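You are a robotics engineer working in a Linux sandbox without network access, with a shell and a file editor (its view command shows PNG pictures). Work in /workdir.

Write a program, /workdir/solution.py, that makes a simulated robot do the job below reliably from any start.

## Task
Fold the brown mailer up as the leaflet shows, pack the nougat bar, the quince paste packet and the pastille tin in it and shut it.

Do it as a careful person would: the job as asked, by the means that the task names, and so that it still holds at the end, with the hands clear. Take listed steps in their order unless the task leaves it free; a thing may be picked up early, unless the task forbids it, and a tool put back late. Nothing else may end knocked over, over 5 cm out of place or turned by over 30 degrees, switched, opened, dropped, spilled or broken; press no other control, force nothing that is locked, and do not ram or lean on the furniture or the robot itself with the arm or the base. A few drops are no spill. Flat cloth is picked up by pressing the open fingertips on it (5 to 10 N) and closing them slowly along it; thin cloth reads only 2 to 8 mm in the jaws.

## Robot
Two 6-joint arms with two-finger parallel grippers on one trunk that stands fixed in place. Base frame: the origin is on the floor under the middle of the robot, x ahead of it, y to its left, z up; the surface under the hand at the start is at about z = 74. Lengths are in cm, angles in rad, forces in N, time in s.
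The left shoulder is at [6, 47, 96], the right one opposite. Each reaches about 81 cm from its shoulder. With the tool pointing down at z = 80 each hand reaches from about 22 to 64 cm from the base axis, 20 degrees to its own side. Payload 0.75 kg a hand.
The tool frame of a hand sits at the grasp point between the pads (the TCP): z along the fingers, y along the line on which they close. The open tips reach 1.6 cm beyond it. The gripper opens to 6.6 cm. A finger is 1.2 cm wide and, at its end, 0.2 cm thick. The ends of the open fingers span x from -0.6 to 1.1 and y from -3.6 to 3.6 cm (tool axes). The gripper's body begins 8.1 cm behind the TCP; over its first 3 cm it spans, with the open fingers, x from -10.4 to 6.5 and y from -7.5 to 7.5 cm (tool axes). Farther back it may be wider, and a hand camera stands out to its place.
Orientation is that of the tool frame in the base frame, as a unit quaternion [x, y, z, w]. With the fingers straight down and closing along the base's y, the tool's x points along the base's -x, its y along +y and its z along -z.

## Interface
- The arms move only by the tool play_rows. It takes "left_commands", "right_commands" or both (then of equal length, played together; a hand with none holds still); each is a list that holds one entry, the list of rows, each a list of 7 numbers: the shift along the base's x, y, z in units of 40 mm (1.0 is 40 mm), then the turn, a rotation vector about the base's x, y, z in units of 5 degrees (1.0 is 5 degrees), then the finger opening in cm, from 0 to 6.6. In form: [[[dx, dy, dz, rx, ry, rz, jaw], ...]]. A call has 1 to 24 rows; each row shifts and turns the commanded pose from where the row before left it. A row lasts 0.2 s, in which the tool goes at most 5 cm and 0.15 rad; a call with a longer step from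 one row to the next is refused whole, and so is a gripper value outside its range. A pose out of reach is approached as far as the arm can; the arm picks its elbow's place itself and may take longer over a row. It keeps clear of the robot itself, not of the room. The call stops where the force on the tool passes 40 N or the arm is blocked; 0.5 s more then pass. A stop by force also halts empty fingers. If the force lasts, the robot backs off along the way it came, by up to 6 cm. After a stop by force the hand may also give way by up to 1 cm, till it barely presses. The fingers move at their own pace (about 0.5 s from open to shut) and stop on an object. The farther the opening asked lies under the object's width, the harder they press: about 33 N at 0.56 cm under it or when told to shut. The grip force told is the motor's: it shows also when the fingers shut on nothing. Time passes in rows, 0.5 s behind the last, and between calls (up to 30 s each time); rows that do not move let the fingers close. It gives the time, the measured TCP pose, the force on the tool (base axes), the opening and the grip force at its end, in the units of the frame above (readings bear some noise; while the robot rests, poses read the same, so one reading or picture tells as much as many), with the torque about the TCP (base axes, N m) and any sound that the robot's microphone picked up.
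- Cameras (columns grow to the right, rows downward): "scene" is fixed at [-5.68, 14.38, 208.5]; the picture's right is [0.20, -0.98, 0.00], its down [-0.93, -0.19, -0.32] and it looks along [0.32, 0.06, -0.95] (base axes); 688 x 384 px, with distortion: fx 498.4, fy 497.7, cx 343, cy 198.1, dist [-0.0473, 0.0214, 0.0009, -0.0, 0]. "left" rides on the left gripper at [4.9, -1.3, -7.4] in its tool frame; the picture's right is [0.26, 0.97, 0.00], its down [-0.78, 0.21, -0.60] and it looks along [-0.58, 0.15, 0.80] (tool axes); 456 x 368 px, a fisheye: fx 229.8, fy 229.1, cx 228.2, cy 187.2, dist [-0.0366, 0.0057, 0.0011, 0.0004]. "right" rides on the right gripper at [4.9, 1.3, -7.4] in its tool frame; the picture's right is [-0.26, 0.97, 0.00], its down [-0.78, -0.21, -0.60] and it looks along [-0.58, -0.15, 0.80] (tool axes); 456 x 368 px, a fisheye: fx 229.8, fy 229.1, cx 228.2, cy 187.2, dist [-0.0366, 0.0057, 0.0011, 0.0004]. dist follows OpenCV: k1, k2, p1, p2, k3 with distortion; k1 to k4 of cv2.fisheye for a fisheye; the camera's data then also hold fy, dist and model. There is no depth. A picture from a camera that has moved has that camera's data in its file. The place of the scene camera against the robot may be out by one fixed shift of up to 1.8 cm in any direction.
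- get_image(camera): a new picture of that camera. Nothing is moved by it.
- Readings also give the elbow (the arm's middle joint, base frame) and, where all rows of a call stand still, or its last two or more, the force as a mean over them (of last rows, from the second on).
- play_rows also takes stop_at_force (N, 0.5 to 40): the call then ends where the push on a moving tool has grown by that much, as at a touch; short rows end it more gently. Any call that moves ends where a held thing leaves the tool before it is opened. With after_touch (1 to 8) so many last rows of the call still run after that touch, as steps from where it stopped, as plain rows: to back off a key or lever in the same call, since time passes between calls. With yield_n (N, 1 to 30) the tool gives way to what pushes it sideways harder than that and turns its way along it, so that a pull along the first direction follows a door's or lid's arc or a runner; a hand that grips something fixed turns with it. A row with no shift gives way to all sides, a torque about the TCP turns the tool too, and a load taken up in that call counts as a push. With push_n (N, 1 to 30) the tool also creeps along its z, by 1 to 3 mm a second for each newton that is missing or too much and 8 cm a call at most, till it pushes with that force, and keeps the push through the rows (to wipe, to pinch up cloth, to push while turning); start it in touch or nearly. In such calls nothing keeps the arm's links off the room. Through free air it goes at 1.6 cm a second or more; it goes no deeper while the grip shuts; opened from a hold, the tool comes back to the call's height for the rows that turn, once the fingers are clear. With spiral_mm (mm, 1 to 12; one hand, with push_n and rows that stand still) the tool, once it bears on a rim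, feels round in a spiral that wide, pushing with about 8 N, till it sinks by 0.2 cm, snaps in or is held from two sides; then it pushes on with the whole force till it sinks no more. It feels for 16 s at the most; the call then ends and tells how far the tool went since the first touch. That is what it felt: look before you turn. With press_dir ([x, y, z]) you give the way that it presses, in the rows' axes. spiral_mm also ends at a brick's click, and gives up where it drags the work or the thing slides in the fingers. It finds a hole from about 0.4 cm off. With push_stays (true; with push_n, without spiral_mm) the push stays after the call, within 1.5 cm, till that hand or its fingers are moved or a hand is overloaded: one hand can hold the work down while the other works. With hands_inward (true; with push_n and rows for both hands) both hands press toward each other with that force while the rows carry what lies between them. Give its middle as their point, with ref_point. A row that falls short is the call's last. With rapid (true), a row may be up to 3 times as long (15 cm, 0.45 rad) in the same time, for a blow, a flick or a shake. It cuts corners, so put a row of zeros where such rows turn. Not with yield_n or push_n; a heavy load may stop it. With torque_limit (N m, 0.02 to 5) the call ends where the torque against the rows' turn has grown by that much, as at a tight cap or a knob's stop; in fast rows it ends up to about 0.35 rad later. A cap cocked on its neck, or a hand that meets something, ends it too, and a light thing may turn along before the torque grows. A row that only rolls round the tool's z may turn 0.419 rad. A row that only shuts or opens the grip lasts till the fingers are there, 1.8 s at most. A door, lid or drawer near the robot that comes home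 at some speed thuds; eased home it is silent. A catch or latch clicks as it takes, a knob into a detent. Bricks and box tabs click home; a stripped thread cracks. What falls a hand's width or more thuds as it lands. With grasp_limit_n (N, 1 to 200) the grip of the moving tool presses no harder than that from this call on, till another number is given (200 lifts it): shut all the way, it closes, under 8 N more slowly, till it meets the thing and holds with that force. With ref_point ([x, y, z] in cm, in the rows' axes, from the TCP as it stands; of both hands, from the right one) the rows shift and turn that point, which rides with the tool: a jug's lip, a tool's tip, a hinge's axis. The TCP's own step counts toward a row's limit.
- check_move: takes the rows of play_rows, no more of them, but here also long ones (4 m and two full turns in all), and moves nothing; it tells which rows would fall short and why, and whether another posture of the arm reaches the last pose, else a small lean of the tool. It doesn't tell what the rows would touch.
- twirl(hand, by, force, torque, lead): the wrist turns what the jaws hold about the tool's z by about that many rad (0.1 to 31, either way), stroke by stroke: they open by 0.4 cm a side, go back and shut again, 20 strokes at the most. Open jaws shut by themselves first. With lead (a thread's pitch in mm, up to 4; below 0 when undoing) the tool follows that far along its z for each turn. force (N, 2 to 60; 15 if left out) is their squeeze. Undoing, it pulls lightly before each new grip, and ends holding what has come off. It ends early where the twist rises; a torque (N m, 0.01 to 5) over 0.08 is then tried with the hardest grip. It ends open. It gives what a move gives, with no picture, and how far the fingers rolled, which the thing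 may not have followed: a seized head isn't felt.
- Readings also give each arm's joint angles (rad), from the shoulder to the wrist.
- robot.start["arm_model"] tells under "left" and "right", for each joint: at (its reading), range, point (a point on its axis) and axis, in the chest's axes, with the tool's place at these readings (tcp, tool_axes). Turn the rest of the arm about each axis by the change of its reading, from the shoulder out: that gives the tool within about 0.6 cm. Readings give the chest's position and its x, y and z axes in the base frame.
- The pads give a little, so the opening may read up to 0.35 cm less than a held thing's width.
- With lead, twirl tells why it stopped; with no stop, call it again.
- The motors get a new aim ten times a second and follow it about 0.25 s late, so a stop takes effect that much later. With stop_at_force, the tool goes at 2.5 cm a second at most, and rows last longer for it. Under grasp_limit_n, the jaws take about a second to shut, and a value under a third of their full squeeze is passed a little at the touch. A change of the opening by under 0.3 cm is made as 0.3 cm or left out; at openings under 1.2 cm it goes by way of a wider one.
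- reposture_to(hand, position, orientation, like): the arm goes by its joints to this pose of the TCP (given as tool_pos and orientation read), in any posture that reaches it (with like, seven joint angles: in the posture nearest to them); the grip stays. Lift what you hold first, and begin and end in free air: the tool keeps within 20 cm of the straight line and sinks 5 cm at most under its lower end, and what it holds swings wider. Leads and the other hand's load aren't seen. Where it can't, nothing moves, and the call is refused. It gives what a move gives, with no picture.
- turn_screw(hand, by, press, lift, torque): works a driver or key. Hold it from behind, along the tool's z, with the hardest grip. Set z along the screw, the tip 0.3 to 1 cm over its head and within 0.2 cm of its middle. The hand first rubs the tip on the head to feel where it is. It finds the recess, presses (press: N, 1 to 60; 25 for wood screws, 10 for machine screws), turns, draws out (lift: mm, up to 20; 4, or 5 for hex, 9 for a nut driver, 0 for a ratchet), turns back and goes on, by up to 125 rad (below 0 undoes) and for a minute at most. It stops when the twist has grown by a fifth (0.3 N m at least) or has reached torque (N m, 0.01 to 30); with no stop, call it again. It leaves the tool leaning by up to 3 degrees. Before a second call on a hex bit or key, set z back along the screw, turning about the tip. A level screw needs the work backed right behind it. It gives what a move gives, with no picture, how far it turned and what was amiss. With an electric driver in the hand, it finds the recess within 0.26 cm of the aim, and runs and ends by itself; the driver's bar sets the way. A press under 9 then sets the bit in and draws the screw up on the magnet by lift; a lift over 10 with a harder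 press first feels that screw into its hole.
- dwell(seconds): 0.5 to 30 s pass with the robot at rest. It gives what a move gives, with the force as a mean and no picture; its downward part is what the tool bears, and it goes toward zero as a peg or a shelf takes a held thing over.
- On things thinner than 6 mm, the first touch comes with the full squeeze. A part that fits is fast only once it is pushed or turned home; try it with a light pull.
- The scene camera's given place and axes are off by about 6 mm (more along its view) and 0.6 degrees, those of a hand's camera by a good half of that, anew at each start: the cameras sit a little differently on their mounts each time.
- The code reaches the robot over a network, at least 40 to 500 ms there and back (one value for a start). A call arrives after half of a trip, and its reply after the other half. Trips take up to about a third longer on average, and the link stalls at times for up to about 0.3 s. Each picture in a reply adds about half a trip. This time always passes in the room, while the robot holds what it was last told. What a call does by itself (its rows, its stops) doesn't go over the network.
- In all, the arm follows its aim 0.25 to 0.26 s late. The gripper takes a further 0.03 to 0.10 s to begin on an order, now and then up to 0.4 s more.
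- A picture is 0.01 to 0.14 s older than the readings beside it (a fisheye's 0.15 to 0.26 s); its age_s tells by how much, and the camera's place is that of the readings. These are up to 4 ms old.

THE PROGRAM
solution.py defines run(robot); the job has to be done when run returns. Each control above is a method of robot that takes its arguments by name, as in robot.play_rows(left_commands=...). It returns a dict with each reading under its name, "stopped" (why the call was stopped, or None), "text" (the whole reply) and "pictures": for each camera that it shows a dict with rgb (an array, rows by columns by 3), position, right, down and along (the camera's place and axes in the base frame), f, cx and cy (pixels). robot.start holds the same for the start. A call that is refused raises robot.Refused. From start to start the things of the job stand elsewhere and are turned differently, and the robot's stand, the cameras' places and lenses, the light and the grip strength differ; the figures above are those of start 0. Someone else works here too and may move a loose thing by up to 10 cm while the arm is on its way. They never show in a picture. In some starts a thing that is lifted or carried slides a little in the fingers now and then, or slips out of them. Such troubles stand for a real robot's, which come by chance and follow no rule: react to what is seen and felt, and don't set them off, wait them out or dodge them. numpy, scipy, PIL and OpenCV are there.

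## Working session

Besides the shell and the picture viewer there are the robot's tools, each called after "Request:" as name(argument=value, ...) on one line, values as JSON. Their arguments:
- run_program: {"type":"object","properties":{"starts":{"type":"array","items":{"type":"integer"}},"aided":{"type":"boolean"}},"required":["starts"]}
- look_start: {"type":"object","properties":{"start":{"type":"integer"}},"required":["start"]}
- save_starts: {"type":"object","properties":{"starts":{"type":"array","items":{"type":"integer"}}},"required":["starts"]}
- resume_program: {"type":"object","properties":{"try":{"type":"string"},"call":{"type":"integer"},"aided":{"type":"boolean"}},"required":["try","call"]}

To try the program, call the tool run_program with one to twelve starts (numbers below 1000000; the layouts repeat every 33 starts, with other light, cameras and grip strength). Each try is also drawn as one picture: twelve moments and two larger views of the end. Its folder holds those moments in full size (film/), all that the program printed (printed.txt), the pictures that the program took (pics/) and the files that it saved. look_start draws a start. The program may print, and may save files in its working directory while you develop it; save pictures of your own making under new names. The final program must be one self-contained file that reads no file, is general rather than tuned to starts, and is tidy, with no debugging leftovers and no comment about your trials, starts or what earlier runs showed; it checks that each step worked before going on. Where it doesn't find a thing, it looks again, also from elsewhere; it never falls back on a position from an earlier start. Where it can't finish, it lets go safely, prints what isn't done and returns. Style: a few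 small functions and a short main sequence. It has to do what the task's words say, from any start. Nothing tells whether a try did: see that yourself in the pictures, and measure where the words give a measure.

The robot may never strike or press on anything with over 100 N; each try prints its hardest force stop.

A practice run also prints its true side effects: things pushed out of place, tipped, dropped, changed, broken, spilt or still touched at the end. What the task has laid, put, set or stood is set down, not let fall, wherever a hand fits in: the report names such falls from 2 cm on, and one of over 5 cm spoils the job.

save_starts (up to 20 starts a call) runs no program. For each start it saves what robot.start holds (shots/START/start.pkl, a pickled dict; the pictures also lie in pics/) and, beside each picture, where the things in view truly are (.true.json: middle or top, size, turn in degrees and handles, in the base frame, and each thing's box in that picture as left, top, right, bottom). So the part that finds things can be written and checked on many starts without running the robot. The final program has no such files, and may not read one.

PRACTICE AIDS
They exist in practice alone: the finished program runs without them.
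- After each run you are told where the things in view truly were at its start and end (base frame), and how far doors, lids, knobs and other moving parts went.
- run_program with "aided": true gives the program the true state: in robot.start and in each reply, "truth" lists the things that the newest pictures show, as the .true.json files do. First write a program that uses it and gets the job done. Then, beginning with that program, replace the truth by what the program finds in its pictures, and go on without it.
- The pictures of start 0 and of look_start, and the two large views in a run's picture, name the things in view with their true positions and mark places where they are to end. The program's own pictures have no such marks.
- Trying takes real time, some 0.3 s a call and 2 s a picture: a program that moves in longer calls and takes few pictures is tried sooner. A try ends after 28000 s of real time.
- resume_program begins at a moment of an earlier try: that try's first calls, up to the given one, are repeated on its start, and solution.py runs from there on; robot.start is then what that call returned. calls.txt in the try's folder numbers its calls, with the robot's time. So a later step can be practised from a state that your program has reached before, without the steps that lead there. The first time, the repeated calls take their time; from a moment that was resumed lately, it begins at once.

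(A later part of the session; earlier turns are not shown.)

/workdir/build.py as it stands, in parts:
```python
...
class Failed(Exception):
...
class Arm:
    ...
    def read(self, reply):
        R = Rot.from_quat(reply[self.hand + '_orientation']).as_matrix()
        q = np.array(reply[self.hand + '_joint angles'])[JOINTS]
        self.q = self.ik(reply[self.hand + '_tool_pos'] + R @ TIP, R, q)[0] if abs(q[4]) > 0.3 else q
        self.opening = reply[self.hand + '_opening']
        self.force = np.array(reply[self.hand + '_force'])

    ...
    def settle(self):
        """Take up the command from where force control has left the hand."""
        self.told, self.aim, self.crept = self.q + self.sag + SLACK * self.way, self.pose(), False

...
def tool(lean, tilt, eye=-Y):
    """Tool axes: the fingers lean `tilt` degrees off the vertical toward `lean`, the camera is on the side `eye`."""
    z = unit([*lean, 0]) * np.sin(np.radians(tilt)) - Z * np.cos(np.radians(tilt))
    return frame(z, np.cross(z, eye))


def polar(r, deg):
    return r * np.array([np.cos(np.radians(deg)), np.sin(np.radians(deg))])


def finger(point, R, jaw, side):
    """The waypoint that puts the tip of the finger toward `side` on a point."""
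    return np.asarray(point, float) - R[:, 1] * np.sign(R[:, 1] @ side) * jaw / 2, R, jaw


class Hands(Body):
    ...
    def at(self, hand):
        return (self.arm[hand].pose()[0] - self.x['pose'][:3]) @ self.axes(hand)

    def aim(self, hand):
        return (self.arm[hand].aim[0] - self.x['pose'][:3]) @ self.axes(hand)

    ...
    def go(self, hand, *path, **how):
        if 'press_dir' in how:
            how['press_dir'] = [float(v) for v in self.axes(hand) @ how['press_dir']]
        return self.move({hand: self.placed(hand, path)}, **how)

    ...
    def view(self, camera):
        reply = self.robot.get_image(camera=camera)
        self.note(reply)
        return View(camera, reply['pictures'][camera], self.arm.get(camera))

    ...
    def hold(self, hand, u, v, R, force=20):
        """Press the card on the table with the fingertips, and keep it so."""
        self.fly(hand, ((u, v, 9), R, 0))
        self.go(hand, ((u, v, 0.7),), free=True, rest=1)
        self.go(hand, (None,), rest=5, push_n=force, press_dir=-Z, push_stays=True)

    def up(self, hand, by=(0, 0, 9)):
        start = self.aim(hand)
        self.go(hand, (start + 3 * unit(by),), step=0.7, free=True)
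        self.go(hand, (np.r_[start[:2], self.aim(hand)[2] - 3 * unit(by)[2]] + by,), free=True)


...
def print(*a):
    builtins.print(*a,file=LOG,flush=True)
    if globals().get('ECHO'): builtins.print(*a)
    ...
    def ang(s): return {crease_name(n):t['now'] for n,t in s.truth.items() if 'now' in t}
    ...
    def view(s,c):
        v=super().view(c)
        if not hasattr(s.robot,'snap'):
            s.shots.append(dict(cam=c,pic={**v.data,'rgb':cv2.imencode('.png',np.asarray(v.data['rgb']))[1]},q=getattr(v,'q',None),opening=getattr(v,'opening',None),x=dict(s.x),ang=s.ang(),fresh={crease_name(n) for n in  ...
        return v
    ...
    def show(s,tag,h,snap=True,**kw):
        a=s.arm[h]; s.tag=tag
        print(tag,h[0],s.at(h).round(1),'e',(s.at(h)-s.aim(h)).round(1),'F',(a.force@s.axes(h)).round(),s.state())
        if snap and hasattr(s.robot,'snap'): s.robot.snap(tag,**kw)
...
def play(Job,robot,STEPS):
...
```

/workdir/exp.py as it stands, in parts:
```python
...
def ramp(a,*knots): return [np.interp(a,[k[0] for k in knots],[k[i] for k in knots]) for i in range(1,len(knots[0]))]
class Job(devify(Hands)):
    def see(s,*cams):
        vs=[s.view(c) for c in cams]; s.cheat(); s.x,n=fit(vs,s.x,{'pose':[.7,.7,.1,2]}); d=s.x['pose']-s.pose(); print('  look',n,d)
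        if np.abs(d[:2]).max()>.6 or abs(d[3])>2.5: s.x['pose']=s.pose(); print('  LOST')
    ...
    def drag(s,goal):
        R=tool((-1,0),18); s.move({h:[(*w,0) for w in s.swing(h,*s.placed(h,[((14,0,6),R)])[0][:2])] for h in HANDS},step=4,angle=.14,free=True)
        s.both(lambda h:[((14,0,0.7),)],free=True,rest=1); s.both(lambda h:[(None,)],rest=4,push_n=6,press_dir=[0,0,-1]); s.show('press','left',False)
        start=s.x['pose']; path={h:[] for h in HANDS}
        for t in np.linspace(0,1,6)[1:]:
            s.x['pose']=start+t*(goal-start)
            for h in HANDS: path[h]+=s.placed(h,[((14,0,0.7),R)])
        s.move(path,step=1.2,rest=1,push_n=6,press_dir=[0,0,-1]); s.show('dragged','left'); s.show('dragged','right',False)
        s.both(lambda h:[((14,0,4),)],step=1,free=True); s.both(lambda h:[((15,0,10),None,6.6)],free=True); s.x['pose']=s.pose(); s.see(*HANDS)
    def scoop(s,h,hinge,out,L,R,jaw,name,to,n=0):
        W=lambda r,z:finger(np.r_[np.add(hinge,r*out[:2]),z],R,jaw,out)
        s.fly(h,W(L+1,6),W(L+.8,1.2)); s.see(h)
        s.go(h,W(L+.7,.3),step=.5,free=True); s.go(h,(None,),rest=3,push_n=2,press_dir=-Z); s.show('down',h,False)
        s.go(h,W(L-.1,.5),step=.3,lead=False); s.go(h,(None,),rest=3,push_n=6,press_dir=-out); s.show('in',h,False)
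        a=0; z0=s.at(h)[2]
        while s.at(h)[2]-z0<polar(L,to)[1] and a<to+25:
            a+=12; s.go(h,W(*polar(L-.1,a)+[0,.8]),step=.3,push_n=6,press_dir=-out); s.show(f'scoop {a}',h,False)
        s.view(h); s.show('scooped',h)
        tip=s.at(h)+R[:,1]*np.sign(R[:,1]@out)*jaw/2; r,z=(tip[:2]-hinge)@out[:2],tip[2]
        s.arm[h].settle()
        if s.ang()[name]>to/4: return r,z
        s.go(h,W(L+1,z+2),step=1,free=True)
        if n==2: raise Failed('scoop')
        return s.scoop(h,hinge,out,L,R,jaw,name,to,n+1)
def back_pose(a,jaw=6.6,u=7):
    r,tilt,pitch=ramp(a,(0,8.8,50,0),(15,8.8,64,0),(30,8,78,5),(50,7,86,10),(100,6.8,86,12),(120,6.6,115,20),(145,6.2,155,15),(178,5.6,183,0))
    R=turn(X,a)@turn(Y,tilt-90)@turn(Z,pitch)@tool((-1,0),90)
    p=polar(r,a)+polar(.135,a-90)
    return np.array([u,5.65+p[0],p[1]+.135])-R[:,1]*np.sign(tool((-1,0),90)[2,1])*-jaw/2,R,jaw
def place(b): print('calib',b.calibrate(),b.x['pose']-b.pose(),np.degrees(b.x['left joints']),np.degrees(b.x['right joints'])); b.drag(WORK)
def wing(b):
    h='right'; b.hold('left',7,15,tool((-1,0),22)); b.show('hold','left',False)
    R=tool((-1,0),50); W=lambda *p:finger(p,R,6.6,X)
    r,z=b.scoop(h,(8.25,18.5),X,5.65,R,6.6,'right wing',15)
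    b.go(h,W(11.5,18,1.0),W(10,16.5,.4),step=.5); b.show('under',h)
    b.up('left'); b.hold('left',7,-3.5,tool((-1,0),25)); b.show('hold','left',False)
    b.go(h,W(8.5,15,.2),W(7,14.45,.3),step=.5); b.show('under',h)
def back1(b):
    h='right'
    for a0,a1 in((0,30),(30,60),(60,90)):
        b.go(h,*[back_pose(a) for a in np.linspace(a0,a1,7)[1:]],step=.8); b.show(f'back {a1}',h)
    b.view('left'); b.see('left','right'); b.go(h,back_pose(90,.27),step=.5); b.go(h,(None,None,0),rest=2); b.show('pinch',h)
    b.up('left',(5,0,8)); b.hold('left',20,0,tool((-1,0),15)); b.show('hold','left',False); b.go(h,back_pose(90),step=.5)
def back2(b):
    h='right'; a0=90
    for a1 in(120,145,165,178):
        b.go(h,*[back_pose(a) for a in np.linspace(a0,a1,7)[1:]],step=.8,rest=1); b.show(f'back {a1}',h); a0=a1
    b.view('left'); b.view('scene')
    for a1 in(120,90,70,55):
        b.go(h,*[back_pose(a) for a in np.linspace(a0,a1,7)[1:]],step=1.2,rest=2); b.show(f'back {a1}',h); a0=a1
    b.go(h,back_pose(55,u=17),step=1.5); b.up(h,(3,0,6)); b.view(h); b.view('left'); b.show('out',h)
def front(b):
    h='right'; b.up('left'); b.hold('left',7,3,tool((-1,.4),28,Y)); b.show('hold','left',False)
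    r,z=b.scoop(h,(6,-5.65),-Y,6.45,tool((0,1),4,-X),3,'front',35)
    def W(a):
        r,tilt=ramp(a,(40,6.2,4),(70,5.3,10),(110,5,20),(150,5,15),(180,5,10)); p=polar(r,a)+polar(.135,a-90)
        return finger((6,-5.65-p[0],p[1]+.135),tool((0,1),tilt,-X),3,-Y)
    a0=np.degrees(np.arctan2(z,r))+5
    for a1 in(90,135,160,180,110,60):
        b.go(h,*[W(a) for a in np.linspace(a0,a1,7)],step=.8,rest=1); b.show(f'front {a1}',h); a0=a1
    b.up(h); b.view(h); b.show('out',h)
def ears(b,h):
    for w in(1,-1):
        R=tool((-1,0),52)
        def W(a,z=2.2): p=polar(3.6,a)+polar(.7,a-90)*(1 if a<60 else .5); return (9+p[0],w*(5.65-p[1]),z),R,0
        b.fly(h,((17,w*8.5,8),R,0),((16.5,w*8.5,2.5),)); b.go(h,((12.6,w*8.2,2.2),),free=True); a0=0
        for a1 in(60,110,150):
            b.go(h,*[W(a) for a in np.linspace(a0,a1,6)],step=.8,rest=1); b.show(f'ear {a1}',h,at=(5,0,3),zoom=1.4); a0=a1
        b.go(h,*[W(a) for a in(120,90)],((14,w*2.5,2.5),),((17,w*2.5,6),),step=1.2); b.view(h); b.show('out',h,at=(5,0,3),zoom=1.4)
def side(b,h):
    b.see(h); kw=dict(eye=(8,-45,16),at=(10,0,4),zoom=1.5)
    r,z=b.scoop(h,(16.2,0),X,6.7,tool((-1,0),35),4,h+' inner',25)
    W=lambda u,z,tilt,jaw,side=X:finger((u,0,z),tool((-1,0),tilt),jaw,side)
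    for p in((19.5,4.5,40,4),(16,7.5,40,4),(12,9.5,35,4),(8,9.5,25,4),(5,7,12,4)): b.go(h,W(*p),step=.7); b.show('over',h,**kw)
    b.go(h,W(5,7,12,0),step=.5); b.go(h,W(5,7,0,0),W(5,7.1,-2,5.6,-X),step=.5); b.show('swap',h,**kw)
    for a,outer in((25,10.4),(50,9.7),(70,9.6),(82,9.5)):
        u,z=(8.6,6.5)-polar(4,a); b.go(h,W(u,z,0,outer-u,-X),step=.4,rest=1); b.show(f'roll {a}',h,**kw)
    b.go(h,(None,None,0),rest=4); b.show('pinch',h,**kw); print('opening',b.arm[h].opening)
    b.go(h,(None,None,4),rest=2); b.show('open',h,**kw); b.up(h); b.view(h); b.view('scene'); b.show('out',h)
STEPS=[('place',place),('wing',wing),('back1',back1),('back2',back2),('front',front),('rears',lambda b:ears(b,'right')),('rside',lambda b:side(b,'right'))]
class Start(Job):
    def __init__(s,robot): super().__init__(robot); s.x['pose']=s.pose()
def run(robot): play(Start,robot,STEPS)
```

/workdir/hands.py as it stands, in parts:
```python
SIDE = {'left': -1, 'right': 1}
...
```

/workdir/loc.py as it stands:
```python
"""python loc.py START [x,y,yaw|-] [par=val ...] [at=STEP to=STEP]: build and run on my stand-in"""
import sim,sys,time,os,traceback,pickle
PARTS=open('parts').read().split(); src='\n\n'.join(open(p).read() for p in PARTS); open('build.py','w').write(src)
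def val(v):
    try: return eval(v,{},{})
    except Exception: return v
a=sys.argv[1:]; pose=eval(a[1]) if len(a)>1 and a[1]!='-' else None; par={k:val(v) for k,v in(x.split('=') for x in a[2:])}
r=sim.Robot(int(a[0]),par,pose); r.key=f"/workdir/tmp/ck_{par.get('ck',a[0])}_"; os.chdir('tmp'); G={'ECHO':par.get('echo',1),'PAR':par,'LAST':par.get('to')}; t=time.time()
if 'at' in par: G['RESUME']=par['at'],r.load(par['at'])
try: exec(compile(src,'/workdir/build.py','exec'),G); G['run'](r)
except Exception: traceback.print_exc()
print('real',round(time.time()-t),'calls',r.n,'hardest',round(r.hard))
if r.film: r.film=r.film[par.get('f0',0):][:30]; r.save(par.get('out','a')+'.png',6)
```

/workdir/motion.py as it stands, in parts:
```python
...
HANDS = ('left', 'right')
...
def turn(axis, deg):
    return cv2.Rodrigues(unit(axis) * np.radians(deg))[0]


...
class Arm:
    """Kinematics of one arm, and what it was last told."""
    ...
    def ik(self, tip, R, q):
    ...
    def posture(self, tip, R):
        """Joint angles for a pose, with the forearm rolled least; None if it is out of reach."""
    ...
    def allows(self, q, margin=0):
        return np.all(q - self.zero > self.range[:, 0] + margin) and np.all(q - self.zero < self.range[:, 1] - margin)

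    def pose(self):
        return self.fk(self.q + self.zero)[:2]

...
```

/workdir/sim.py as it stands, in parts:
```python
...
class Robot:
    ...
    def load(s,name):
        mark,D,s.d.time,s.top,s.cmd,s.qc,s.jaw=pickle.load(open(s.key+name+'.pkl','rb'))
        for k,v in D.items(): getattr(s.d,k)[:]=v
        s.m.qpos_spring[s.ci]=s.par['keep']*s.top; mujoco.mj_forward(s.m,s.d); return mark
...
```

```bash
cd /workdir && python - <<'E'
s=open('/workdir/exp.py').read()
a=s.index("        s.view(h); s.show('scooped',h)"); b=s.index('def back_pose')
s=s[:a]+'''        s.show('scooped',h); s.arm[h].settle(); p=s.aim(h)
        s.go(h,(p+1.5*out+.5*Z,),W(L+1.2,2.5),step=1,free=True); s.see(h); s.show('off',h,False)
        if s.ang()[name]>to/4: return
        if n==2: raise Failed('scoop')
        s.scoop(h,hinge,out,L,R,jaw,name,to,n+1)
'''+s[b:]
s=s.replace("r,z=b.scoop(h,(8.25,18.5),X,5.65,R,6.6,'right wing',15)\n    b.go(h,W(11.5,18,1.0),W(10,16.5,.4),step=.5); b.show('under',h)\n","b.scoop(h,(8.25,18.5),X,5.65,R,6.6,'right wing',35)\n")
s=s.replace("b.go(h,W(8.5,15,.2),W(7,14.45,.3),step=.5); b.show('under',h)","b.go(h,W(15,17,.4),W(11,16,.3),step=.8,free=True); b.show('under',h); b.go(h,W(8.5,15,.1),W(7,14.45,.2),step=.5); b.show('under',h)")
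s=s.replace("r,z=b.scoop(h,(6,-5.65),-Y,6.45,tool((0,1),4,-X),3,'front',35)","b.scoop(h,(6,-5.65),-Y,6.45,tool((0,1),4,-X),3,'front',52)")
s=s.replace("r,tilt=ramp(a,(40,6.2,4),(70,5.3,10),(110,5,20),(150,5,15),(180,5,10)); p=polar(r,a)+polar(.135,a-90)","r,low,tilt=ramp(a,(45,6.45,1.2,4),(70,5.6,.3,10),(110,5,0,20),(150,5,0,15),(180,5,0,10)); p=polar(r,a)+polar(.135,a-90)-[0,low]")
s=s.replace("a0=np.degrees(np.arctan2(z,r))+5\n    for a1 in(90,135,160,180,110,60):","a0=20; b.go(h,finger((6,-12.7,1.2),tool((0,1),4,-X),3,-Y),free=True)\n    for a1 in(55,90,135,160,180,110,60):")
s=s.replace("r,z=b.scoop(h,(16.2,0),X,6.7,tool((-1,0),35),4,h+' inner',25)","b.scoop(h,(16.2,0),X,6.7,tool((-1,0),35),4,h+' inner',40)")
s=s.replace("for p in((19.5,4.5,40,4),","b.go(h,W(23.5,.5,40,4),free=True)\n    for p in((21,1.2,40,4),(19,4,40,4),")
s=s.replace("rest=4,push_n=6,press_dir=[0,0,-1]","rest=4,push_n=3,press_dir=[0,0,-1]").replace("step=1.2,rest=1,push_n=6","step=1.2,rest=1,push_n=3")
s=s.replace("if s.ang()[name]>to/4: return","if s.ang()[name]+(s.ang()[h+' top'] if 'inner' in name else 0)>to/4: return")
open('/workdir/exp.py','w').write(s)
E
timeout 570 python loc.py 6 - at=wing to=back2 2>&1 | cut -c1-150
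```

```text
== wing call 17 t 27.5
hold l [ 6.7 15.2  0.4] e [-0.3  0.2 -0.3] F [ 19. -25.  24.] box[0.1 0.4 0.9] 
  look 124 [ 0.09 -0.08 -0.1   0.5 ]
down r [12.6 18.5  2.6] e [ 0.1  0.  -0.3] F [ 1. -3.  7.] box[ 0.1 -0.1  0.5] 
in r [11.6 18.6  2.5] e [-0.   0.1 -0.5] F [ 13. -18.   8.] box[-0.   0.   0.1] 
scoop 12 r [11.4 18.7  4.1] e [-0.2  0.2 -0.4] F [ 1. 17. -6.] box[-0.1  0.1 -0.1] Rw=15
scoop 24 r [10.8 18.7  5.5] e [-0.4  0.2 -0. ] F [ 6.  1. -4.] box[-0.1  0.1 -0.2] Rw=32
scoop 36 r [ 9.7 18.7  6.9] e [-1.   0.2  0.3] F [ 4.  1. -3.] box[-0.1  0.1 -0.2] Rw=50
scooped r [ 9.7 18.7  6.9] e [-1.   0.2  0.3] F [ 4.  1. -3.] box[-0.1  0.1 -0.2] Rw=50
  look 125 [ 0.04  0.03 -0.11  0.45]
off r [12.9 18.   4.4] e [-0.2 -0.2 -0.6] F [-1. -1.  6.] box[0.  0.  0.4] Rw=29
hold l [ 6.7 -3.4  0.5] e [-0.3  0.1 -0.2] F [ 15. -11.  27.] box[ 0.1  0.  -0.2] Rw=27
under r [ 8.8 16.1  2.8] e [-0.   0.1  0. ] F [  8. -16.   7.] box[ 0.1  0.  -0.2] Rw=27
under r [ 5.  14.6  2.7] e [ 0.1  0.2 -0. ] F [ 11. -15.   7.] box[ 0.   0.  -0.8] B=6 lid=-3 tuck=-2 Rw=37
== back1 call 38 t 64.7
back 30 r [ 6.4 11.2  6.8] e [ 0.1  0.1 -0. ] F [-2.  0.  6.] box[-0.1  0.  -1. ] B=31 lid=-2 tuck=-2 Rw=28
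back 60 r [6.9 6.8 7.8] e [0.1 0.4 0.1] F [-1. 13. -8.] box[-0.1  0.  -1. ] B=59 tuck=-3 Rbe=-2 Rw=28
   !! call 24: left d405 touches left wing
back 90 r [7.1 3.7 7.1] e [0.3 1.3 0.1] F [  3.  15. -10.] box[0.3 0.1 1.1] B=79 lid=-3 tuck=-3 Rbe=-2 Rw=28 Lw=-3
   !! call 27: left d405 touches left wing
  look 387 [0.14 0.33 0.1  0.53]
pinch r [7.5 6.6 6.8] e [ 0.5  0.9 -0.2] F [13. -3. 10.] box[0.5 0.4 3.1] B=74 lid=15 tuck=-2 Rw=12 Lw=-3
   !! call 30: left d405 touches left wing
hold l [19.8  0.2  0.2] e [-0.2  0.2 -0.5] F [  8. -10.  27.] box[ 1.8 -0.3  5.3]t1 B=67 lid=23 tuck=-2 Ro=-3 Rw=6
== back2 call 52 t 87.5
   !! call 36: right out of reach [ 0.55  0.74  1.95  1.9   1.07 -3.06]
TEXT ['out of reach']
STOP []
back 120 r [7.2 1.  5.7] e [0. 0. 0.] F [-0.  0. -0.] box[ 1.8 -0.3  5.5] B=82 lid=28 tuck=-2 Rw=21
back 145 r [9.2 0.4 5.1] e [-0.8  0.6  2.4] F [ 6. -4.  5.] box[ 1.8 -0.3  5.5] B=107 lid=53 Rbe=-3 Rw=22
back 165 r [9.5 0.4 3.1] e [-0.8  0.5  1.7] F [ 16. -15.  15.] box[ 0.2 -0.2  0.8] B=146 lid=45 Rbe=-3 Lbe=-3 Rw=19
   !! call 39: force in row 5
STOP force in row 5
back 178 r [9.4 0.6 3.6] e [0. 0. 0.] F [-2.  2.  1.] box[ 0.1 -0.2  0.8] B=146 lid=43 Rbe=-3 Lbe=-3 Rw=21
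back 120 r [8.2 0.9 5.3] e [-0.2  1.1  0.9] F [1. 1. 9.] box[ 2.  -0.7  6.3] B=141 lid=46 tuck=4 Rt=2 Lt=-3 Ri=2 Li=2 Lbe=-3 Rw=24 Lw=4
back 90 r [6.6 3.1 7.6] e [-0.2  0.6  0.7] F [-1. -2. -8.] box[ 2.3 -0.8  7.2] B=107 lid=45 tuck=4 Ri=2 Lbe=-2 Rw=24 Lw=4
back 70 r [6.6 5.6 8.4] e [-0.2  0.6  0.7] F [  3. -11.   9.] box[ 2.3 -0.8  7.2] B=88 lid=44 tuck=4 Lbe=-2 Rw=24 Lw=4
back 55 r [6.6 7.6 8.4] e [-0.1  0.5  0.7] F [  3. -12.   9.] box[ 2.3 -0.8  7.2] B=87 lid=44 tuck=4 Lbe=-2 Rw=24 Lw=4
out r [19.8  7.1 13.7] e [ 0. -0. -0.] F [-4. 11. -9.] box[ 2.3 -0.8  7.2] B=85 lid=43 tuck=4 Lbe=-2 Rw=24 Lw=4
== front call 67 t 116.3
time 116.3
real 38 calls 50 hardest 41
```

```bash
cd /workdir && cat > jt.py <<'E'
import sys,pickle; sys.path.insert(0,'/workdir')
for p in ('motion.py','vision.py','hands.py'): exec(open('/workdir/'+p).read())
np.set_printoptions(precision=2,suppress=True,linewidth=200)
ST=pickle.load(open('/workdir/shots/6/start.pkl','rb')); ARM={h:Arm(ST,h) for h in HANDS}
def ramp(a,*knots): return [np.interp(a,[k[0] for k in knots],[k[i] for k in knots]) for i in range(1,len(knots[0]))]
def joints(path,h='right',pose=(36,0,74,-90),tags=None):
    B=turn(Z,pose[3])*[SIDE[h],1,1]; q=None
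    for k,(p,R,*_) in enumerate(path):
        tip,S=np.array(pose[:3])+B@p,B@R*[1,SIDE[h],1]
        if q is None: q=ARM[h].posture(tip,S); m=0
        else: q,m=ARM[h].ik(tip,S,q)
        print(tags[k] if tags is not None else k,q,'' if m<.1 else f'MISS {m:.1f}','' if q is not None and ARM[h].allows(q) else 'LIMIT')
E
python - <<'E'
exec(open('/workdir/jt.py').read())
print(ARM['right'].range.T)
s=open('/workdir/exp.py').read(); exec(s[s.index('def back_pose'):s.index('def place')])
A=np.array([0,15,30,50,70,90,100,110,120,130,145,160,178]); joints([back_pose(a) for a in A],tags=A)
E
```

```text
[[-3.05 -1.82  0.03 -3.05 -1.83 -3.05]
 [ 3.05  1.22  3.11  3.05  2.2   3.05]]
0 [ 0.52  0.95  1.28  1.17  0.81 -0.3 ]  
15 [ 0.49  0.87  1.53  1.71  0.84 -1.04]  
30 [ 0.45  0.91  1.59  1.83  1.11 -1.45]  
50 [ 0.45  0.88  1.67  1.8   1.2  -1.85]  
70 [ 0.5   0.8   1.84  1.92  1.16 -2.31]  
90 [ 0.56  0.77  1.98  2.09  1.15 -2.8 ]  
100 [ 0.59  0.78  2.04  2.18  1.18 -3.05]  
110 [ 0.54  0.75  1.97  1.87  1.08 -3.08]  LIMIT
120 [ 0.55  0.7   1.91  1.57  0.95 -3.06]  LIMIT
130 [ 0.57  0.69  1.8   1.23  0.93 -2.98]  
145 [ 0.67  0.68  1.64  0.68  0.92 -2.73]  
160 [ 0.76  0.68  1.58  0.37  0.91 -2.56]  
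178 [ 0.89  0.74  1.48 -0.01  0.99 -2.25]  
```

View /workdir/tmp/a.png

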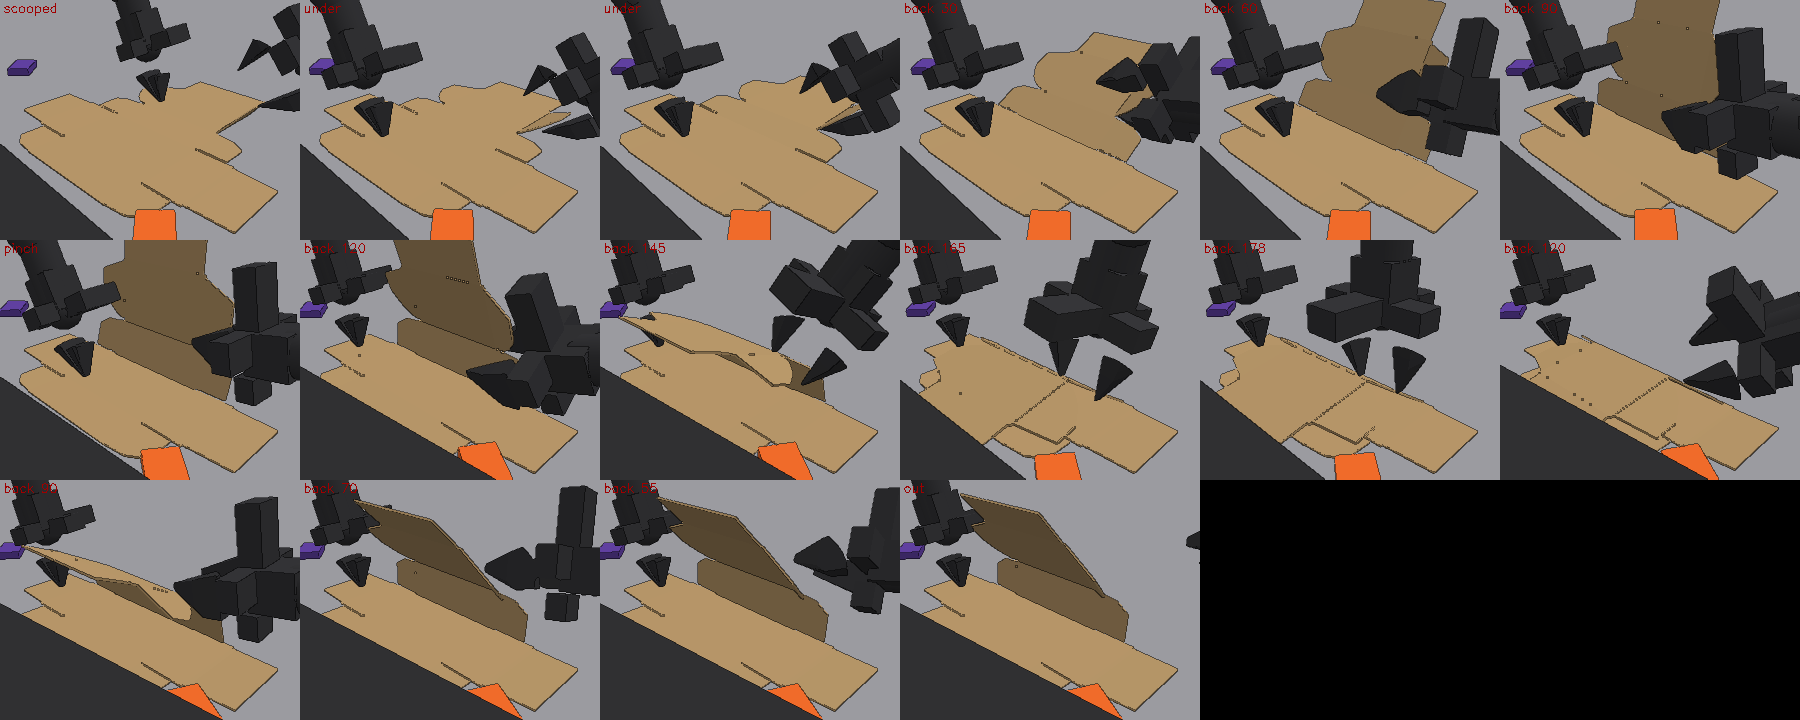

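```bash
cd /workdir && python - <<'E'
s=open('/workdir/exp.py').read()
s=s.replace("(0,8.8,50,0),(15,8.8,64,0),(30,8,78,5),(50,7,86,10),(100,6.8,86,12),(120,6.6,115,20),(145,6.2,155,15),(178,5.6,183,0)","(0,8.8,50,0),(15,8.8,64,0),(30,8,78,5),(50,6.8,86,12),(75,6.2,88,15),(100,6.2,112,13),(120,6.2,135,10),(145,6,162,5),(178,5.6,183,0)")
s=s.replace("((0,30),(30,60),(60,90))","((0,30),(30,55),(55,75))").replace("back_pose(90","back_pose(75").replace("h='right'; a0=90","h='right'; a0=75").replace("for a1 in(120,145,165,178)","for a1 in(100,120,145,165,178)").replace("for a1 in(120,90,70,55)","for a1 in(145,115,85,60)").replace("back_pose(55,u=17)","back_pose(60,u=17)")
s=s.replace("b.hold('left',7,-3.5,tool((-1,0),25))","b.hold('left',7,-2,tool((-1,0.3),20,Y))").replace("b.view('left'); b.see('left','right');","b.see('left','right');")
s=s.replace("b.up('left',(5,0,8))","b.up('left',(5,-2,7))")
open('/workdir/exp.py','w').write(s)
E
python - <<'E'
exec(open('/workdir/jt.py').read())
s=open('/workdir/exp.py').read(); exec(s[s.index('def back_pose'):s.index('def place')])
A=np.array([75,90,100,110,120,145,178]); joints([back_pose(a) for a in A],tags=A)
E
timeout 570 python loc.py 6 - at=wing f0=4 2>&1 | cut -c1-150 | tail -n +14
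```

```text
75 [ 0.51  0.78  1.85 -1.28 -1.11  0.78]  
90 [ 0.47  0.84  1.77 -1.48 -1.23  0.55]  
100 [ 0.47  0.85  1.7  -1.63 -1.26  0.44]  
110 [ 0.47  0.86  1.61 -1.83 -1.29  0.39]  
120 [ 0.5   0.86  1.52 -2.04 -1.29  0.37]  
145 [ 0.65  0.81  1.38 -2.55 -1.24  0.47]  
178 [ 0.89  0.74  1.48 -3.15 -0.99  0.9 ]  LIMIT
under r [ 5.  14.6  2.7] e [ 0.1  0.2 -0.1] F [ 11. -15.   7.] box[ 0.   0.  -0.6] B=6 lid=-3 tuck=-2 Rw=37
== back1 call 39 t 69.5
back 30 r [ 6.4 11.2  6.8] e [ 0.1  0.1 -0. ] F [-2.  0.  6.] box[-0.1  0.  -0.7] B=31 lid=-2 tuck=-2 Rw=28
back 55 r [6.9 7.4 7.7] e [0.1 0.5 0.3] F [-1. 14. -8.] box[-0.1  0.  -0.7] B=54 tuck=-2 Rw=28
back 75 r [6.9 5.  7.6] e [-0.   0.8  0.7] F [-0. 14. -7.] box[-0.1  0.  -0.7] B=72 lid=4 tuck=-2 Rw=28
  look 471 [0.05 0.25 0.04 0.49]
pinch r [7.1 7.3 6. ] e [ 0.1  0.  -0.1] F [  4. -11.   9.] box[0.1 0.3 0.4] B=74 Rw=10
hold l [19.8  0.3  0.3] e [-0.2  0.3 -0.4] F [ 8. -6. 24.] box[ 0.1  0.5 -0.7] B=74 Rw=12
== back2 call 53 t 97.3
back 100 r [8.2 1.9 5.6] e [-0.1  0.2 -0.1] F [  3. -11.   9.] box[ 0.2  0.5 -0.2] B=97 lid=11 Rw=22
back 120 r [9.2 0.7 4.1] e [-0.1  0.  -0.3] F [  6. -11.   6.] box[ 0.2  0.5 -0.1] B=119 lid=30 Rw=22
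back 145 r [9.9 0.4 2.9] e [-0.3  0.1  0.1] F [ 2.  3. -4.] box[ 0.2  0.5 -0.2] B=141 lid=39 Rbe=-3 Lbe=-3 Rw=22
back 165 r [9.8 0.7 3. ] e [-0.5  0.6  1.5] F [-5. 16.  9.] box[-0.   0.5 -0.6] B=148 lid=38 Lt=-3 Li=2 Rbe=-3 Lbe=-3 Rw=23
back 178 r [9.4 1.  3.4] e [-0.9  1.   2.7] F [ 1.  6. 20.] box[-0.   0.4 -0.7] B=148 lid=38 Lt=-3 Li=2 Rbe=-3 Lbe=-3 Rw=22
back 145 r [9.6 1.2 4.2] e [-0.5  1.   1.4] F [ 11. -14.  17.] box[0.4 0.5 0.2] B=147 lid=39 Lt=-3 Li=2 Rfe=6 Lbe=-3 Rw=21 Lw=7
back 115 r [9.  1.3 4.9] e [-0.   0.5  0.2] F [2. 0. 9.] box[1.8 0.4 4.2] B=141 lid=37 tuck=3 Lt=-2 Li=2 Rfe=4 Lbe=-3 Rw=26 Lw=6
back 85 r [7.6 3.  6.5] e [ 0.2 -0.  -0.1] F [ 3. 10. -8.] box[1.8 0.3 4.2]t2 B=123 lid=32 tuck=3 Ro=-3 Lo=3 Lt=-3 Li=3 Rfe=4 Lfe=2 Lbe=-2 Rw=26 Lw=6
back 60 r [7.2 6.5 7.6] e [0.4 0.3 0.2] F [ 12. -10.  10.] box[ 0.5 -0.1  0.1]t7 F=-3 B=107 lid=24 tuck=3 Ro=-3 Lo=3 Rt=-2 Lt=3 Rfe=3 Lfe=5 Lbe=-3 Rw=
out r [19.9  6.1 13.4] e [ 0.  -0.1 -0. ] F [-4. 11. -8.] box[ 0.4 -0.   0.1] B=80 lid=30 tuck=3 Rfe=2 Lfe=4 Lbe=-3 Rw=29 Lw=6
== front call 69 t 126.3
   !! call 55: left d405 touches tuck
   !! call 57: left rail touches left wing
hold l [6.6 3.2 0.4] e [-0.4  0.2 -0.3] F [ 16. -11.  27.] box[-1.6  3.3 10.6] B=74 lid=60 tuck=2 Rfe=2 Lfe=4 Rbe=2 Lbe=-3 Rw=29 Lw=73
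   !! call 60: right rail touches tuck
   !! call 60: left rail touches tuck
   !! call 60: force in row 16
STOP force in row 16
  look 16 [-0.82  2.86  0.05 14.86]
  LOST
   !! call 62: force in row 14
STOP force in row 14
   !! call 63: left rail touches tuck
   !! call 63: right rail touches tuck
down r [ 4.2 -9.5  5.1] e [-0.4  0.   0.4] F [ 8. -4.  1.] box[-1.1 -1.3  2.2] B=69 lid=52 tuck=63 Rfe=2 Lfe=4 Rbe=2 Lbe=-2 Rw=29 Lw=80
   !! call 64: force in row 14
STOP force in row 14
in r [ 3.3 -8.2  5.3] e [-0.5  1.   0.8] F [ 9. -4.  1.] box[-1.1 -1.3  2.2] B=66 lid=53 tuck=64 Rfe=2 Lfe=4 Lbe=-2 Rw=29 Lw=48
   !! call 66: right rail touches tuck
   !! call 66: left rail touches tuck
scoop 12 r [ 4.  -8.   4.8] e [-2.   2.4  2.5] F [ 4. -6. 21.] box[-1.1 -1.3  2.1] B=64 lid=56 tuck=65 Rfe=2 Lfe=4 Lbe=-2 Rw=29 Lw=48
scoop 24 r [ 4.7 -7.3  4.9] e [-1.3  2.7  1.4] F [-2. -3. -3.] box[-1.1 -1.3  1.9] B=62 lid=58 tuck=64 Rfe=2 Lfe=4 Lbe=-2 Rw=29 Lw=48
scoop 36 r [ 5.3 -5.7  5.5] e [-0.7  3.6  0.8] F [-0. -2. -6.] box[-1.1 -1.3  1.9] B=58 lid=58 tuck=63 Rfe=2 Lfe=4 Lbe=-2 Rw=29 Lw=48
   !! call 69: right rail touches tuck
scoop 48 r [ 5.3 -3.7  6.6] e [-0.7  4.7  0.9] F [ 1. -2. -5.] box[-1.1 -1.3  1.9] B=53 lid=56 tuck=64 Rfe=2 Lfe=4 Lbe=-2 Rw=29 Lw=48
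scoop 60 r [ 5.2 -1.3  7.9] e [-0.8  6.   1.5] F [ 7. -5. -1.] box[-1.1 -1.3  1.9] B=50 lid=48 tuck=62 Rfe=2 Lfe=4 Lbe=-2 Rw=29 Lw=48
scoop 72 r [5.  1.2 9.3] e [-1.   7.3  2.3] F [14. -9.  3.] box[-1.1 -1.3  1.9] B=48 lid=42 tuck=56 Rfe=2 Lfe=4 Lbe=-2 Rw=29 Lw=48
   !! call 72: right rail touches tuck
scoop 84 r [5.3 3.5 8.1] e [-0.7  8.3  0.8] F [ 14. -10.   3.] box[-1.1 -1.3  1.9] B=39 lid=42 tuck=69 Rfe=2 Lfe=4 Lbe=-2 Rw=29 Lw=48
scooped r [5.3 3.5 8.1] e [-0.7  8.3  0.8] F [ 14. -10.   3.] box[-1.1 -1.3  1.9] B=39 lid=42 tuck=69 Rfe=2 Lfe=4 Lbe=-2 Rw=29 Lw=48
   !! call 73: left rail touches tuck
  look 84 [-0.07  0.13 -0.03  0.53]
off r [  7.7 -12.5   2.4] e [-0.2 -0.1 -0.2] F [1. 2. 7.] box[-0.1  0.1  0.5] B=78 lid=45 tuck=41 Rfe=2 Lfe=4 Lbe=-2 Rw=28 Lw=47
  look 90 [-0.02  0.21 -0.03  0.23]
   !! call 77: platform near
   !! call 78: platform near
down r [  6.  -11.3   0.1] e [-0.   0.  -0.3] F [13. -4.  7.] box[-0.   0.2  0.2] B=78 lid=45 tuck=41 Rfe=2 Lfe=4 Lbe=-2 Rw=28 Lw=47
in r [ 6.  -9.6  0.4] e [ 0.   0.9 -0.2] F [ 1. -2. -5.] box[-0.8  0.1 -2. ] F=2 B=80 lid=46 tuck=41 Rfe=2 Lfe=4 Lbe=-2 Rw=28 Lw=47
scoop 12 r [ 6.6 -8.5  1.5] e [ 0.6  1.8 -0.7] F [-1. -1. -7.] box[-0.8  0.1 -2.1] F=2 B=80 lid=46 tuck=41 Rfe=2 Lfe=4 Lbe=-2 Rw=28 Lw=47
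   !! call 82: right rail touches tuck
scoop 24 r [ 6.1 -6.5  3.2] e [ 0.1  3.4 -0.3] F [-1. -1. -7.] box[-0.8  0.1 -2.1] F=2 B=80 lid=43 tuck=40 Rfe=2 Lfe=4 Lbe=-2 Rw=28 Lw=47
scoop 36 r [ 6.1 -4.6  4.3] e [ 0.1  4.7 -0.3] F [-1. -1. -7.] box[-0.8  0.1 -2.1] F=2 B=76 lid=37 tuck=38 Rfe=2 Lfe=4 Lbe=-2 Rw=28 Lw=47
   !! call 84: right rail touches tuck
scoop 48 r [ 6.1 -2.5  5.5] e [ 0.1  5.9 -0.2] F [-0. -2. -5.] box[-0.8  0.1 -2.1] F=2 B=70 lid=33 tuck=37 Rfe=2 Lfe=4 Lbe=-2 Rw=28 Lw=47
scoop 60 r [ 5.9 -0.1  6.9] e [-0.1  7.2  0.5] F [ 7. -5. -2.] box[-0.8  0.1 -2.1] F=2 B=64 lid=29 tuck=34 Rfe=2 Lfe=4 Lbe=-2 Rw=28 Lw=47
scooped r [ 5.9 -0.1  6.9] e [-0.1  7.2  0.5] F [ 7. -5. -2.] box[-0.8  0.1 -2.1] F=2 B=64 lid=29 tuck=34 Rfe=2 Lfe=4 Lbe=-2 Rw=28 Lw=47
  look 82 [-0.07  0.19 -0.03  0.21]
off r [  5.7 -12.9   1.7] e [-0.1 -0.2 -0.9] F [1. 1. 7.] box[-0.1  0.2  0.2] F=2 B=71 lid=37 tuck=34 Rfe=2 Lfe=4 Lbe=-2 Rw=28 Lw=47
  look 104 [-0.04  0.23 -0.02  0.19]
down r [  6.  -11.3   0.1] e [-0.   0.  -0.3] F [12. -5.  7.] box[-0.   0.2  0.2] B=71 lid=37 tuck=34 Rfe=2 Lfe=4 Lbe=-2 Rw=28 Lw=47
in r [ 6.  -9.6  0.5] e [ 0.   0.9 -0.1] F [ 1. -2. -5.] box[-0.7  0.1 -2. ] F=2 B=77 lid=42 tuck=34 Rfe=2 Lfe=4 Lbe=-2 Rw=28 Lw=47
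scoop 12 r [ 6.  -8.4  1.9] e [ 0.   2.  -0.3] F [-1. -1. -7.] box[-0.8  0.1 -2.5] F=3 B=77 lid=42 tuck=34 Rfe=2 Lfe=4 Lbe=-2 Rw=28 Lw=47
scoop 24 r [ 6.2 -6.5  3.2] e [ 0.2  3.4 -0.3] F [-1. -1. -7.] box[-0.8  0.1 -2.5] F=3 B=77 lid=42 tuck=34 Rfe=2 Lfe=4 Lbe=-2 Rw=28 Lw=47
   !! call 96: right rail touches tuck
scoop 36 r [ 6.2 -4.6  4.3] e [ 0.2  4.7 -0.4] F [-2. -1. -6.] box[-0.8  0.1 -2.5] F=3 B=76 lid=39 tuck=34 Rfe=2 Lfe=4 Lbe=-2 Rw=28 Lw=47
scoop 48 r [ 6.1 -2.5  5.6] e [ 0.1  5.9 -0.1] F [ 1. -2. -4.] box[-0.8  0.1 -2.5] F=3 B=71 lid=34 tuck=34 Rfe=2 Lfe=4 Lbe=-2 Rw=28 Lw=47
scooped r [ 6.1 -2.5  5.6] e [ 0.1  5.9 -0.1] F [ 1. -2. -4.] box[-0.8  0.1 -2.5] F=3 B=71 lid=34 tuck=34 Rfe=2 Lfe=4 Lbe=-2 Rw=28 Lw=47
  look 87 [ 0.01  0.18 -0.01  0.12]
off r [  5.4 -12.9   2.2] e [-0.2 -0.  -0.4] F [1. 1. 7.] box[0.  0.2 0.1] F=3 B=71 lid=37 tuck=34 Rfe=2 Lfe=4 Lbe=-2 Rw=28 Lw=47
FAILED scoop
time 218.9
real 92 calls 99 hardest 41
```

```bash
cd /workdir && python - <<'E'
s=open('/workdir/exp.py').read()
s=s.replace("(75,6.2,88,15),(100,6.2,112,13),(120,6.2,135,10),(145,6,162,5),(178,5.6,183,0)","(75,6.2,88,15),(95,6.6,112,10),(115,7,145,5),(135,7,183,0),(150,6.2,190,0),(178,5.6,184,0)")
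s=s.replace("s.go(h,W(L-.1,.5),step=.3,lead=False)","s.go(h,W(L-.1,.3),step=.3)")
s=s.replace("STEPS=[('place',place),('wing',wing),('back1',back1),('back2',back2),('front',front),('rears',lambda b:ears(b,'right')),('rside',lambda b:side(b,'right'))]",
"""A=[('place',place),('wing',wing),('back1',back1),('back2',back2)]
B=[('place',place),('front',front),('rears',lambda b:ears(b,'right',(-1,))),('rside',lambda b:side(b,'right'))]""")
s=s.replace("def ears(b,h):\n    for w in(1,-1):","def ears(b,h,ws=(1,-1)):\n    for w in ws:")
s=s.replace("def run(robot): play(Start,robot,STEPS)","""def run(robot):
    m=[t for t in robot.start['truth'] if t['name']=='brown mailer'][0]
    play(Start,robot,globals().get('PLAN') or (A if m['centre'][0]<34.5 else B))""")
s=s.replace("h='right'; b.up('left'); b.hold('left',7,3","h='right'; b.hold('left',7,3")
s=s.replace("while s.at(h)[2]-z0<polar(L,to)[1] and a<to+25:","while s.at(h)[2]-z0<polar(L,to)[1] and a<to+25 and (s.at(h)-s.aim(h))@out>-1.5:")
open('/workdir/exp.py','w').write(s)
E
(timeout 570 python loc.py 6 - at=back2 out=b 2>&1 | cut -c1-130 > tmp/o6.txt &) ; timeout 570 python loc.py 26 - 2>&1 | cut -c1-130 | head -70; cat tmp/o6.txt
```

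```text
== place call 0 t 0
calib 1133 [0.09 0.13 0.   0.06] [-0.89 -0.6   0.48  0.9   1.98 -0.28] [-0.01  0.31 -0.03  0.5   0.2   0.57]
press l [14.  -0.   0.3] e [-0.  -0.  -0.4] F [-1. -3. 11.] box[0.1 0.1 0.1] 
dragged l [14.   0.3  0.3] e [ 0.   0.3 -0.4] F [10. -4.  8.] box[-0.7 -1.2  1.9] 
dragged r [12.9  0.5  0.2] e [-1.1  0.5 -0.5] F [-12.   4.   6.] box[-0.7 -1.2  1.9] 
  look 324 [ 0.09  0.17 -0.01  0.09]
== front call 18 t 29.7
hold l [6.6 3.2 0.4] e [-0.4  0.2 -0.3] F [ 15. -13.  26.] box[-0.1  0.6  0.1] 
  look 93 [ 0.06  0.17 -0.01 -0.01]
   !! call 26: platform near
   !! call 27: platform near
down r [  6.  -11.3   0.1] e [ 0.  -0.  -0.3] F [12. -6.  7.] box[ 0.1  0.2 -0. ] 
in r [  5.9 -10.4   0.3] e [-0.1  0.1 -0.1] F [ 13. -11.   9.] box[-0.   0.2 -0. ] 
scoop 12 r [ 5.9 -8.7  1.9] e [-0.1  1.7 -0.3] F [-1. -1. -7.] box[-0.   0.2 -0. ] 
scooped r [ 5.9 -8.7  1.9] e [-0.1  1.7 -0.3] F [-1. -1. -7.] box[-0.   0.2 -0. ] 
  look 90 [-0.02  0.13 -0.02 -0.  ]
off r [  6.1 -11.6   2.6] e [ 0.1  0.2 -0. ] F [-13.   7.  -5.] box[-0.   0.1 -0. ] 
  look 91 [-0.03  0.12 -0.02  0.02]
   !! call 35: platform near
   !! call 36: platform near
down r [  6.  -11.3   0.1] e [ 0.  -0.  -0.3] F [ 1. -2.  8.] box[-0.   0.1  0. ] 
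in r [  5.9 -10.4   0.3] e [-0.1  0.1 -0.1] F [ 13. -11.  10.] box[-0.   0.1 -0. ] 
scoop 12 r [ 6.  -8.5  1.9] e [-0.   1.8 -0.3] F [-1. -1. -7.] box[-0.   0.1 -0. ] 
scooped r [ 6.  -8.5  1.9] e [-0.   1.8 -0.3] F [-1. -1. -7.] box[-0.   0.1 -0. ] 
  look 90 [-0.01  0.11 -0.03  0.02]
off r [  6.  -11.8   2.6] e [ 0.  0. -0.] F [-13.   7.  -5.] box[-0.   0.1  0. ] 
  look 92 [-0.01  0.13 -0.03  0.04]
   !! call 44: platform near
   !! call 45: platform near
down r [  6.1 -11.3   0.1] e [ 0.1 -0.  -0.3] F [ 2. -2.  8.] box[-0.   0.1  0. ] 
in r [  6.2 -10.3   0.2] e [ 0.2  0.2 -0.2] F [ 4. -7. -4.] box[-0.1  0.1 -0.9] 
scoop 12 r [ 6.6 -9.7  1.5] e [ 0.6  0.7 -0.7] F [ 3. -7. -6.] box[-0.4  0.3 -2.6] F=13
scoop 24 r [ 6.6 -9.   2.9] e [ 0.6  1.  -0.5] F [ 3. -6. -5.] box[-0.6  0.3 -3.3] F=26
scoop 36 r [ 6.4 -8.1  4.3] e [ 0.4  1.2 -0.3] F [ 1. -6. -3.] box[-0.6  0.3 -3.3] F=40
scoop 48 r [ 6.2 -6.6  5.6] e [0.2 1.8 0. ] F [ 0. -4. -1.] box[-0.6  0.3 -3.3] F=58
scooped r [ 6.2 -6.6  5.6] e [0.2 1.8 0. ] F [ 0. -4. -1.] box[-0.6  0.3 -3.3] F=58
  look 86 [ 0.04  0.17 -0.02 -0.08]
off r [  4.9 -12.4   2.3] e [-0.2  0.4 -0.3] F [1. 1. 7.] box[ 0.   0.2 -0.1] F=22
front 55 r [ 6.  -7.9  4.4] e [ 0.  -0.1  0. ] F [-2. -1. -6.] box[ 0.   0.2 -0.1] F=53
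front 90 r [ 6.  -4.3  5.8] e [ 0.  -0.   0.1] F [-2. -1. -4.] box[ 0.   0.2 -0.1] F=90
front 135 r [ 6.  -0.7  4.3] e [-0.   0.1  0.1] F [ 12. -10.   5.] box[ 0.   0.2 -0.1] F=134
front 160 r [5.9 0.1 3.3] e [-0.1 -0.3  0.9] F [ 17. -19.  17.] box[ 0.   0.2 -0.1] F=148 Rfe=-3 Lfe=-3
   !! call 59: force in row 3
STOP force in row 3
front 180 r [5.8 0.1 3.3] e [0. 0. 0.] F [-2.  1.  2.] box[ 0.   0.1 -0.2] F=147 Rfe=-3 Lfe=-3
   !! call 60: force in row 3
STOP force in row 3
front 110 r [5.6 0.1 3.2] e [0. 0. 0.] F [-2.  1.  2.] box[-0.1  0.1 -0.2] F=147 Rfe=-3 Lfe=-3
front 60 r [ 6.1 -7.6  5. ] e [ 0.1 -0.3  0.3] F [3. 0. 6.] box[-0.1  0.1 -0.4] F=79
out r [ 6.  -7.3 13.8] e [ 0. -0.  0.] F [-3. -0. -6.] box[-0.1  0.1 -0.4] F=79
== rears call 64 t 108.5
FAILED the right hand cannot reach [ 43. -13.  84.] 0.0 [ 0.72  0.35  2.04 -1.72 -0.03  3.11]
time 108.5
real 31 calls 64 hardest 45
== back2 call 53 t 97.3
back 100 r [8.6 2.  6.1] e [-0.   0.2 -0.2] F [  4. -12.   9.] box[ 0.2  0.5 -0.1] B=97 lid=14 Rw=22
back 120 r [9.9 1.  5.4] e [-0.1 -0.  -0.2] F [ 12. -20.   7.] box[0.2 0.6 0.1] B=117 lid=31 Rw=22
FAILED the right hand cannot reach [38. -9. 79.] 0.0 [ 0.63  1.24  0.55  0.64  1.97 -2.43]
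time 103.3
real 6 calls 2 hardest 25
```

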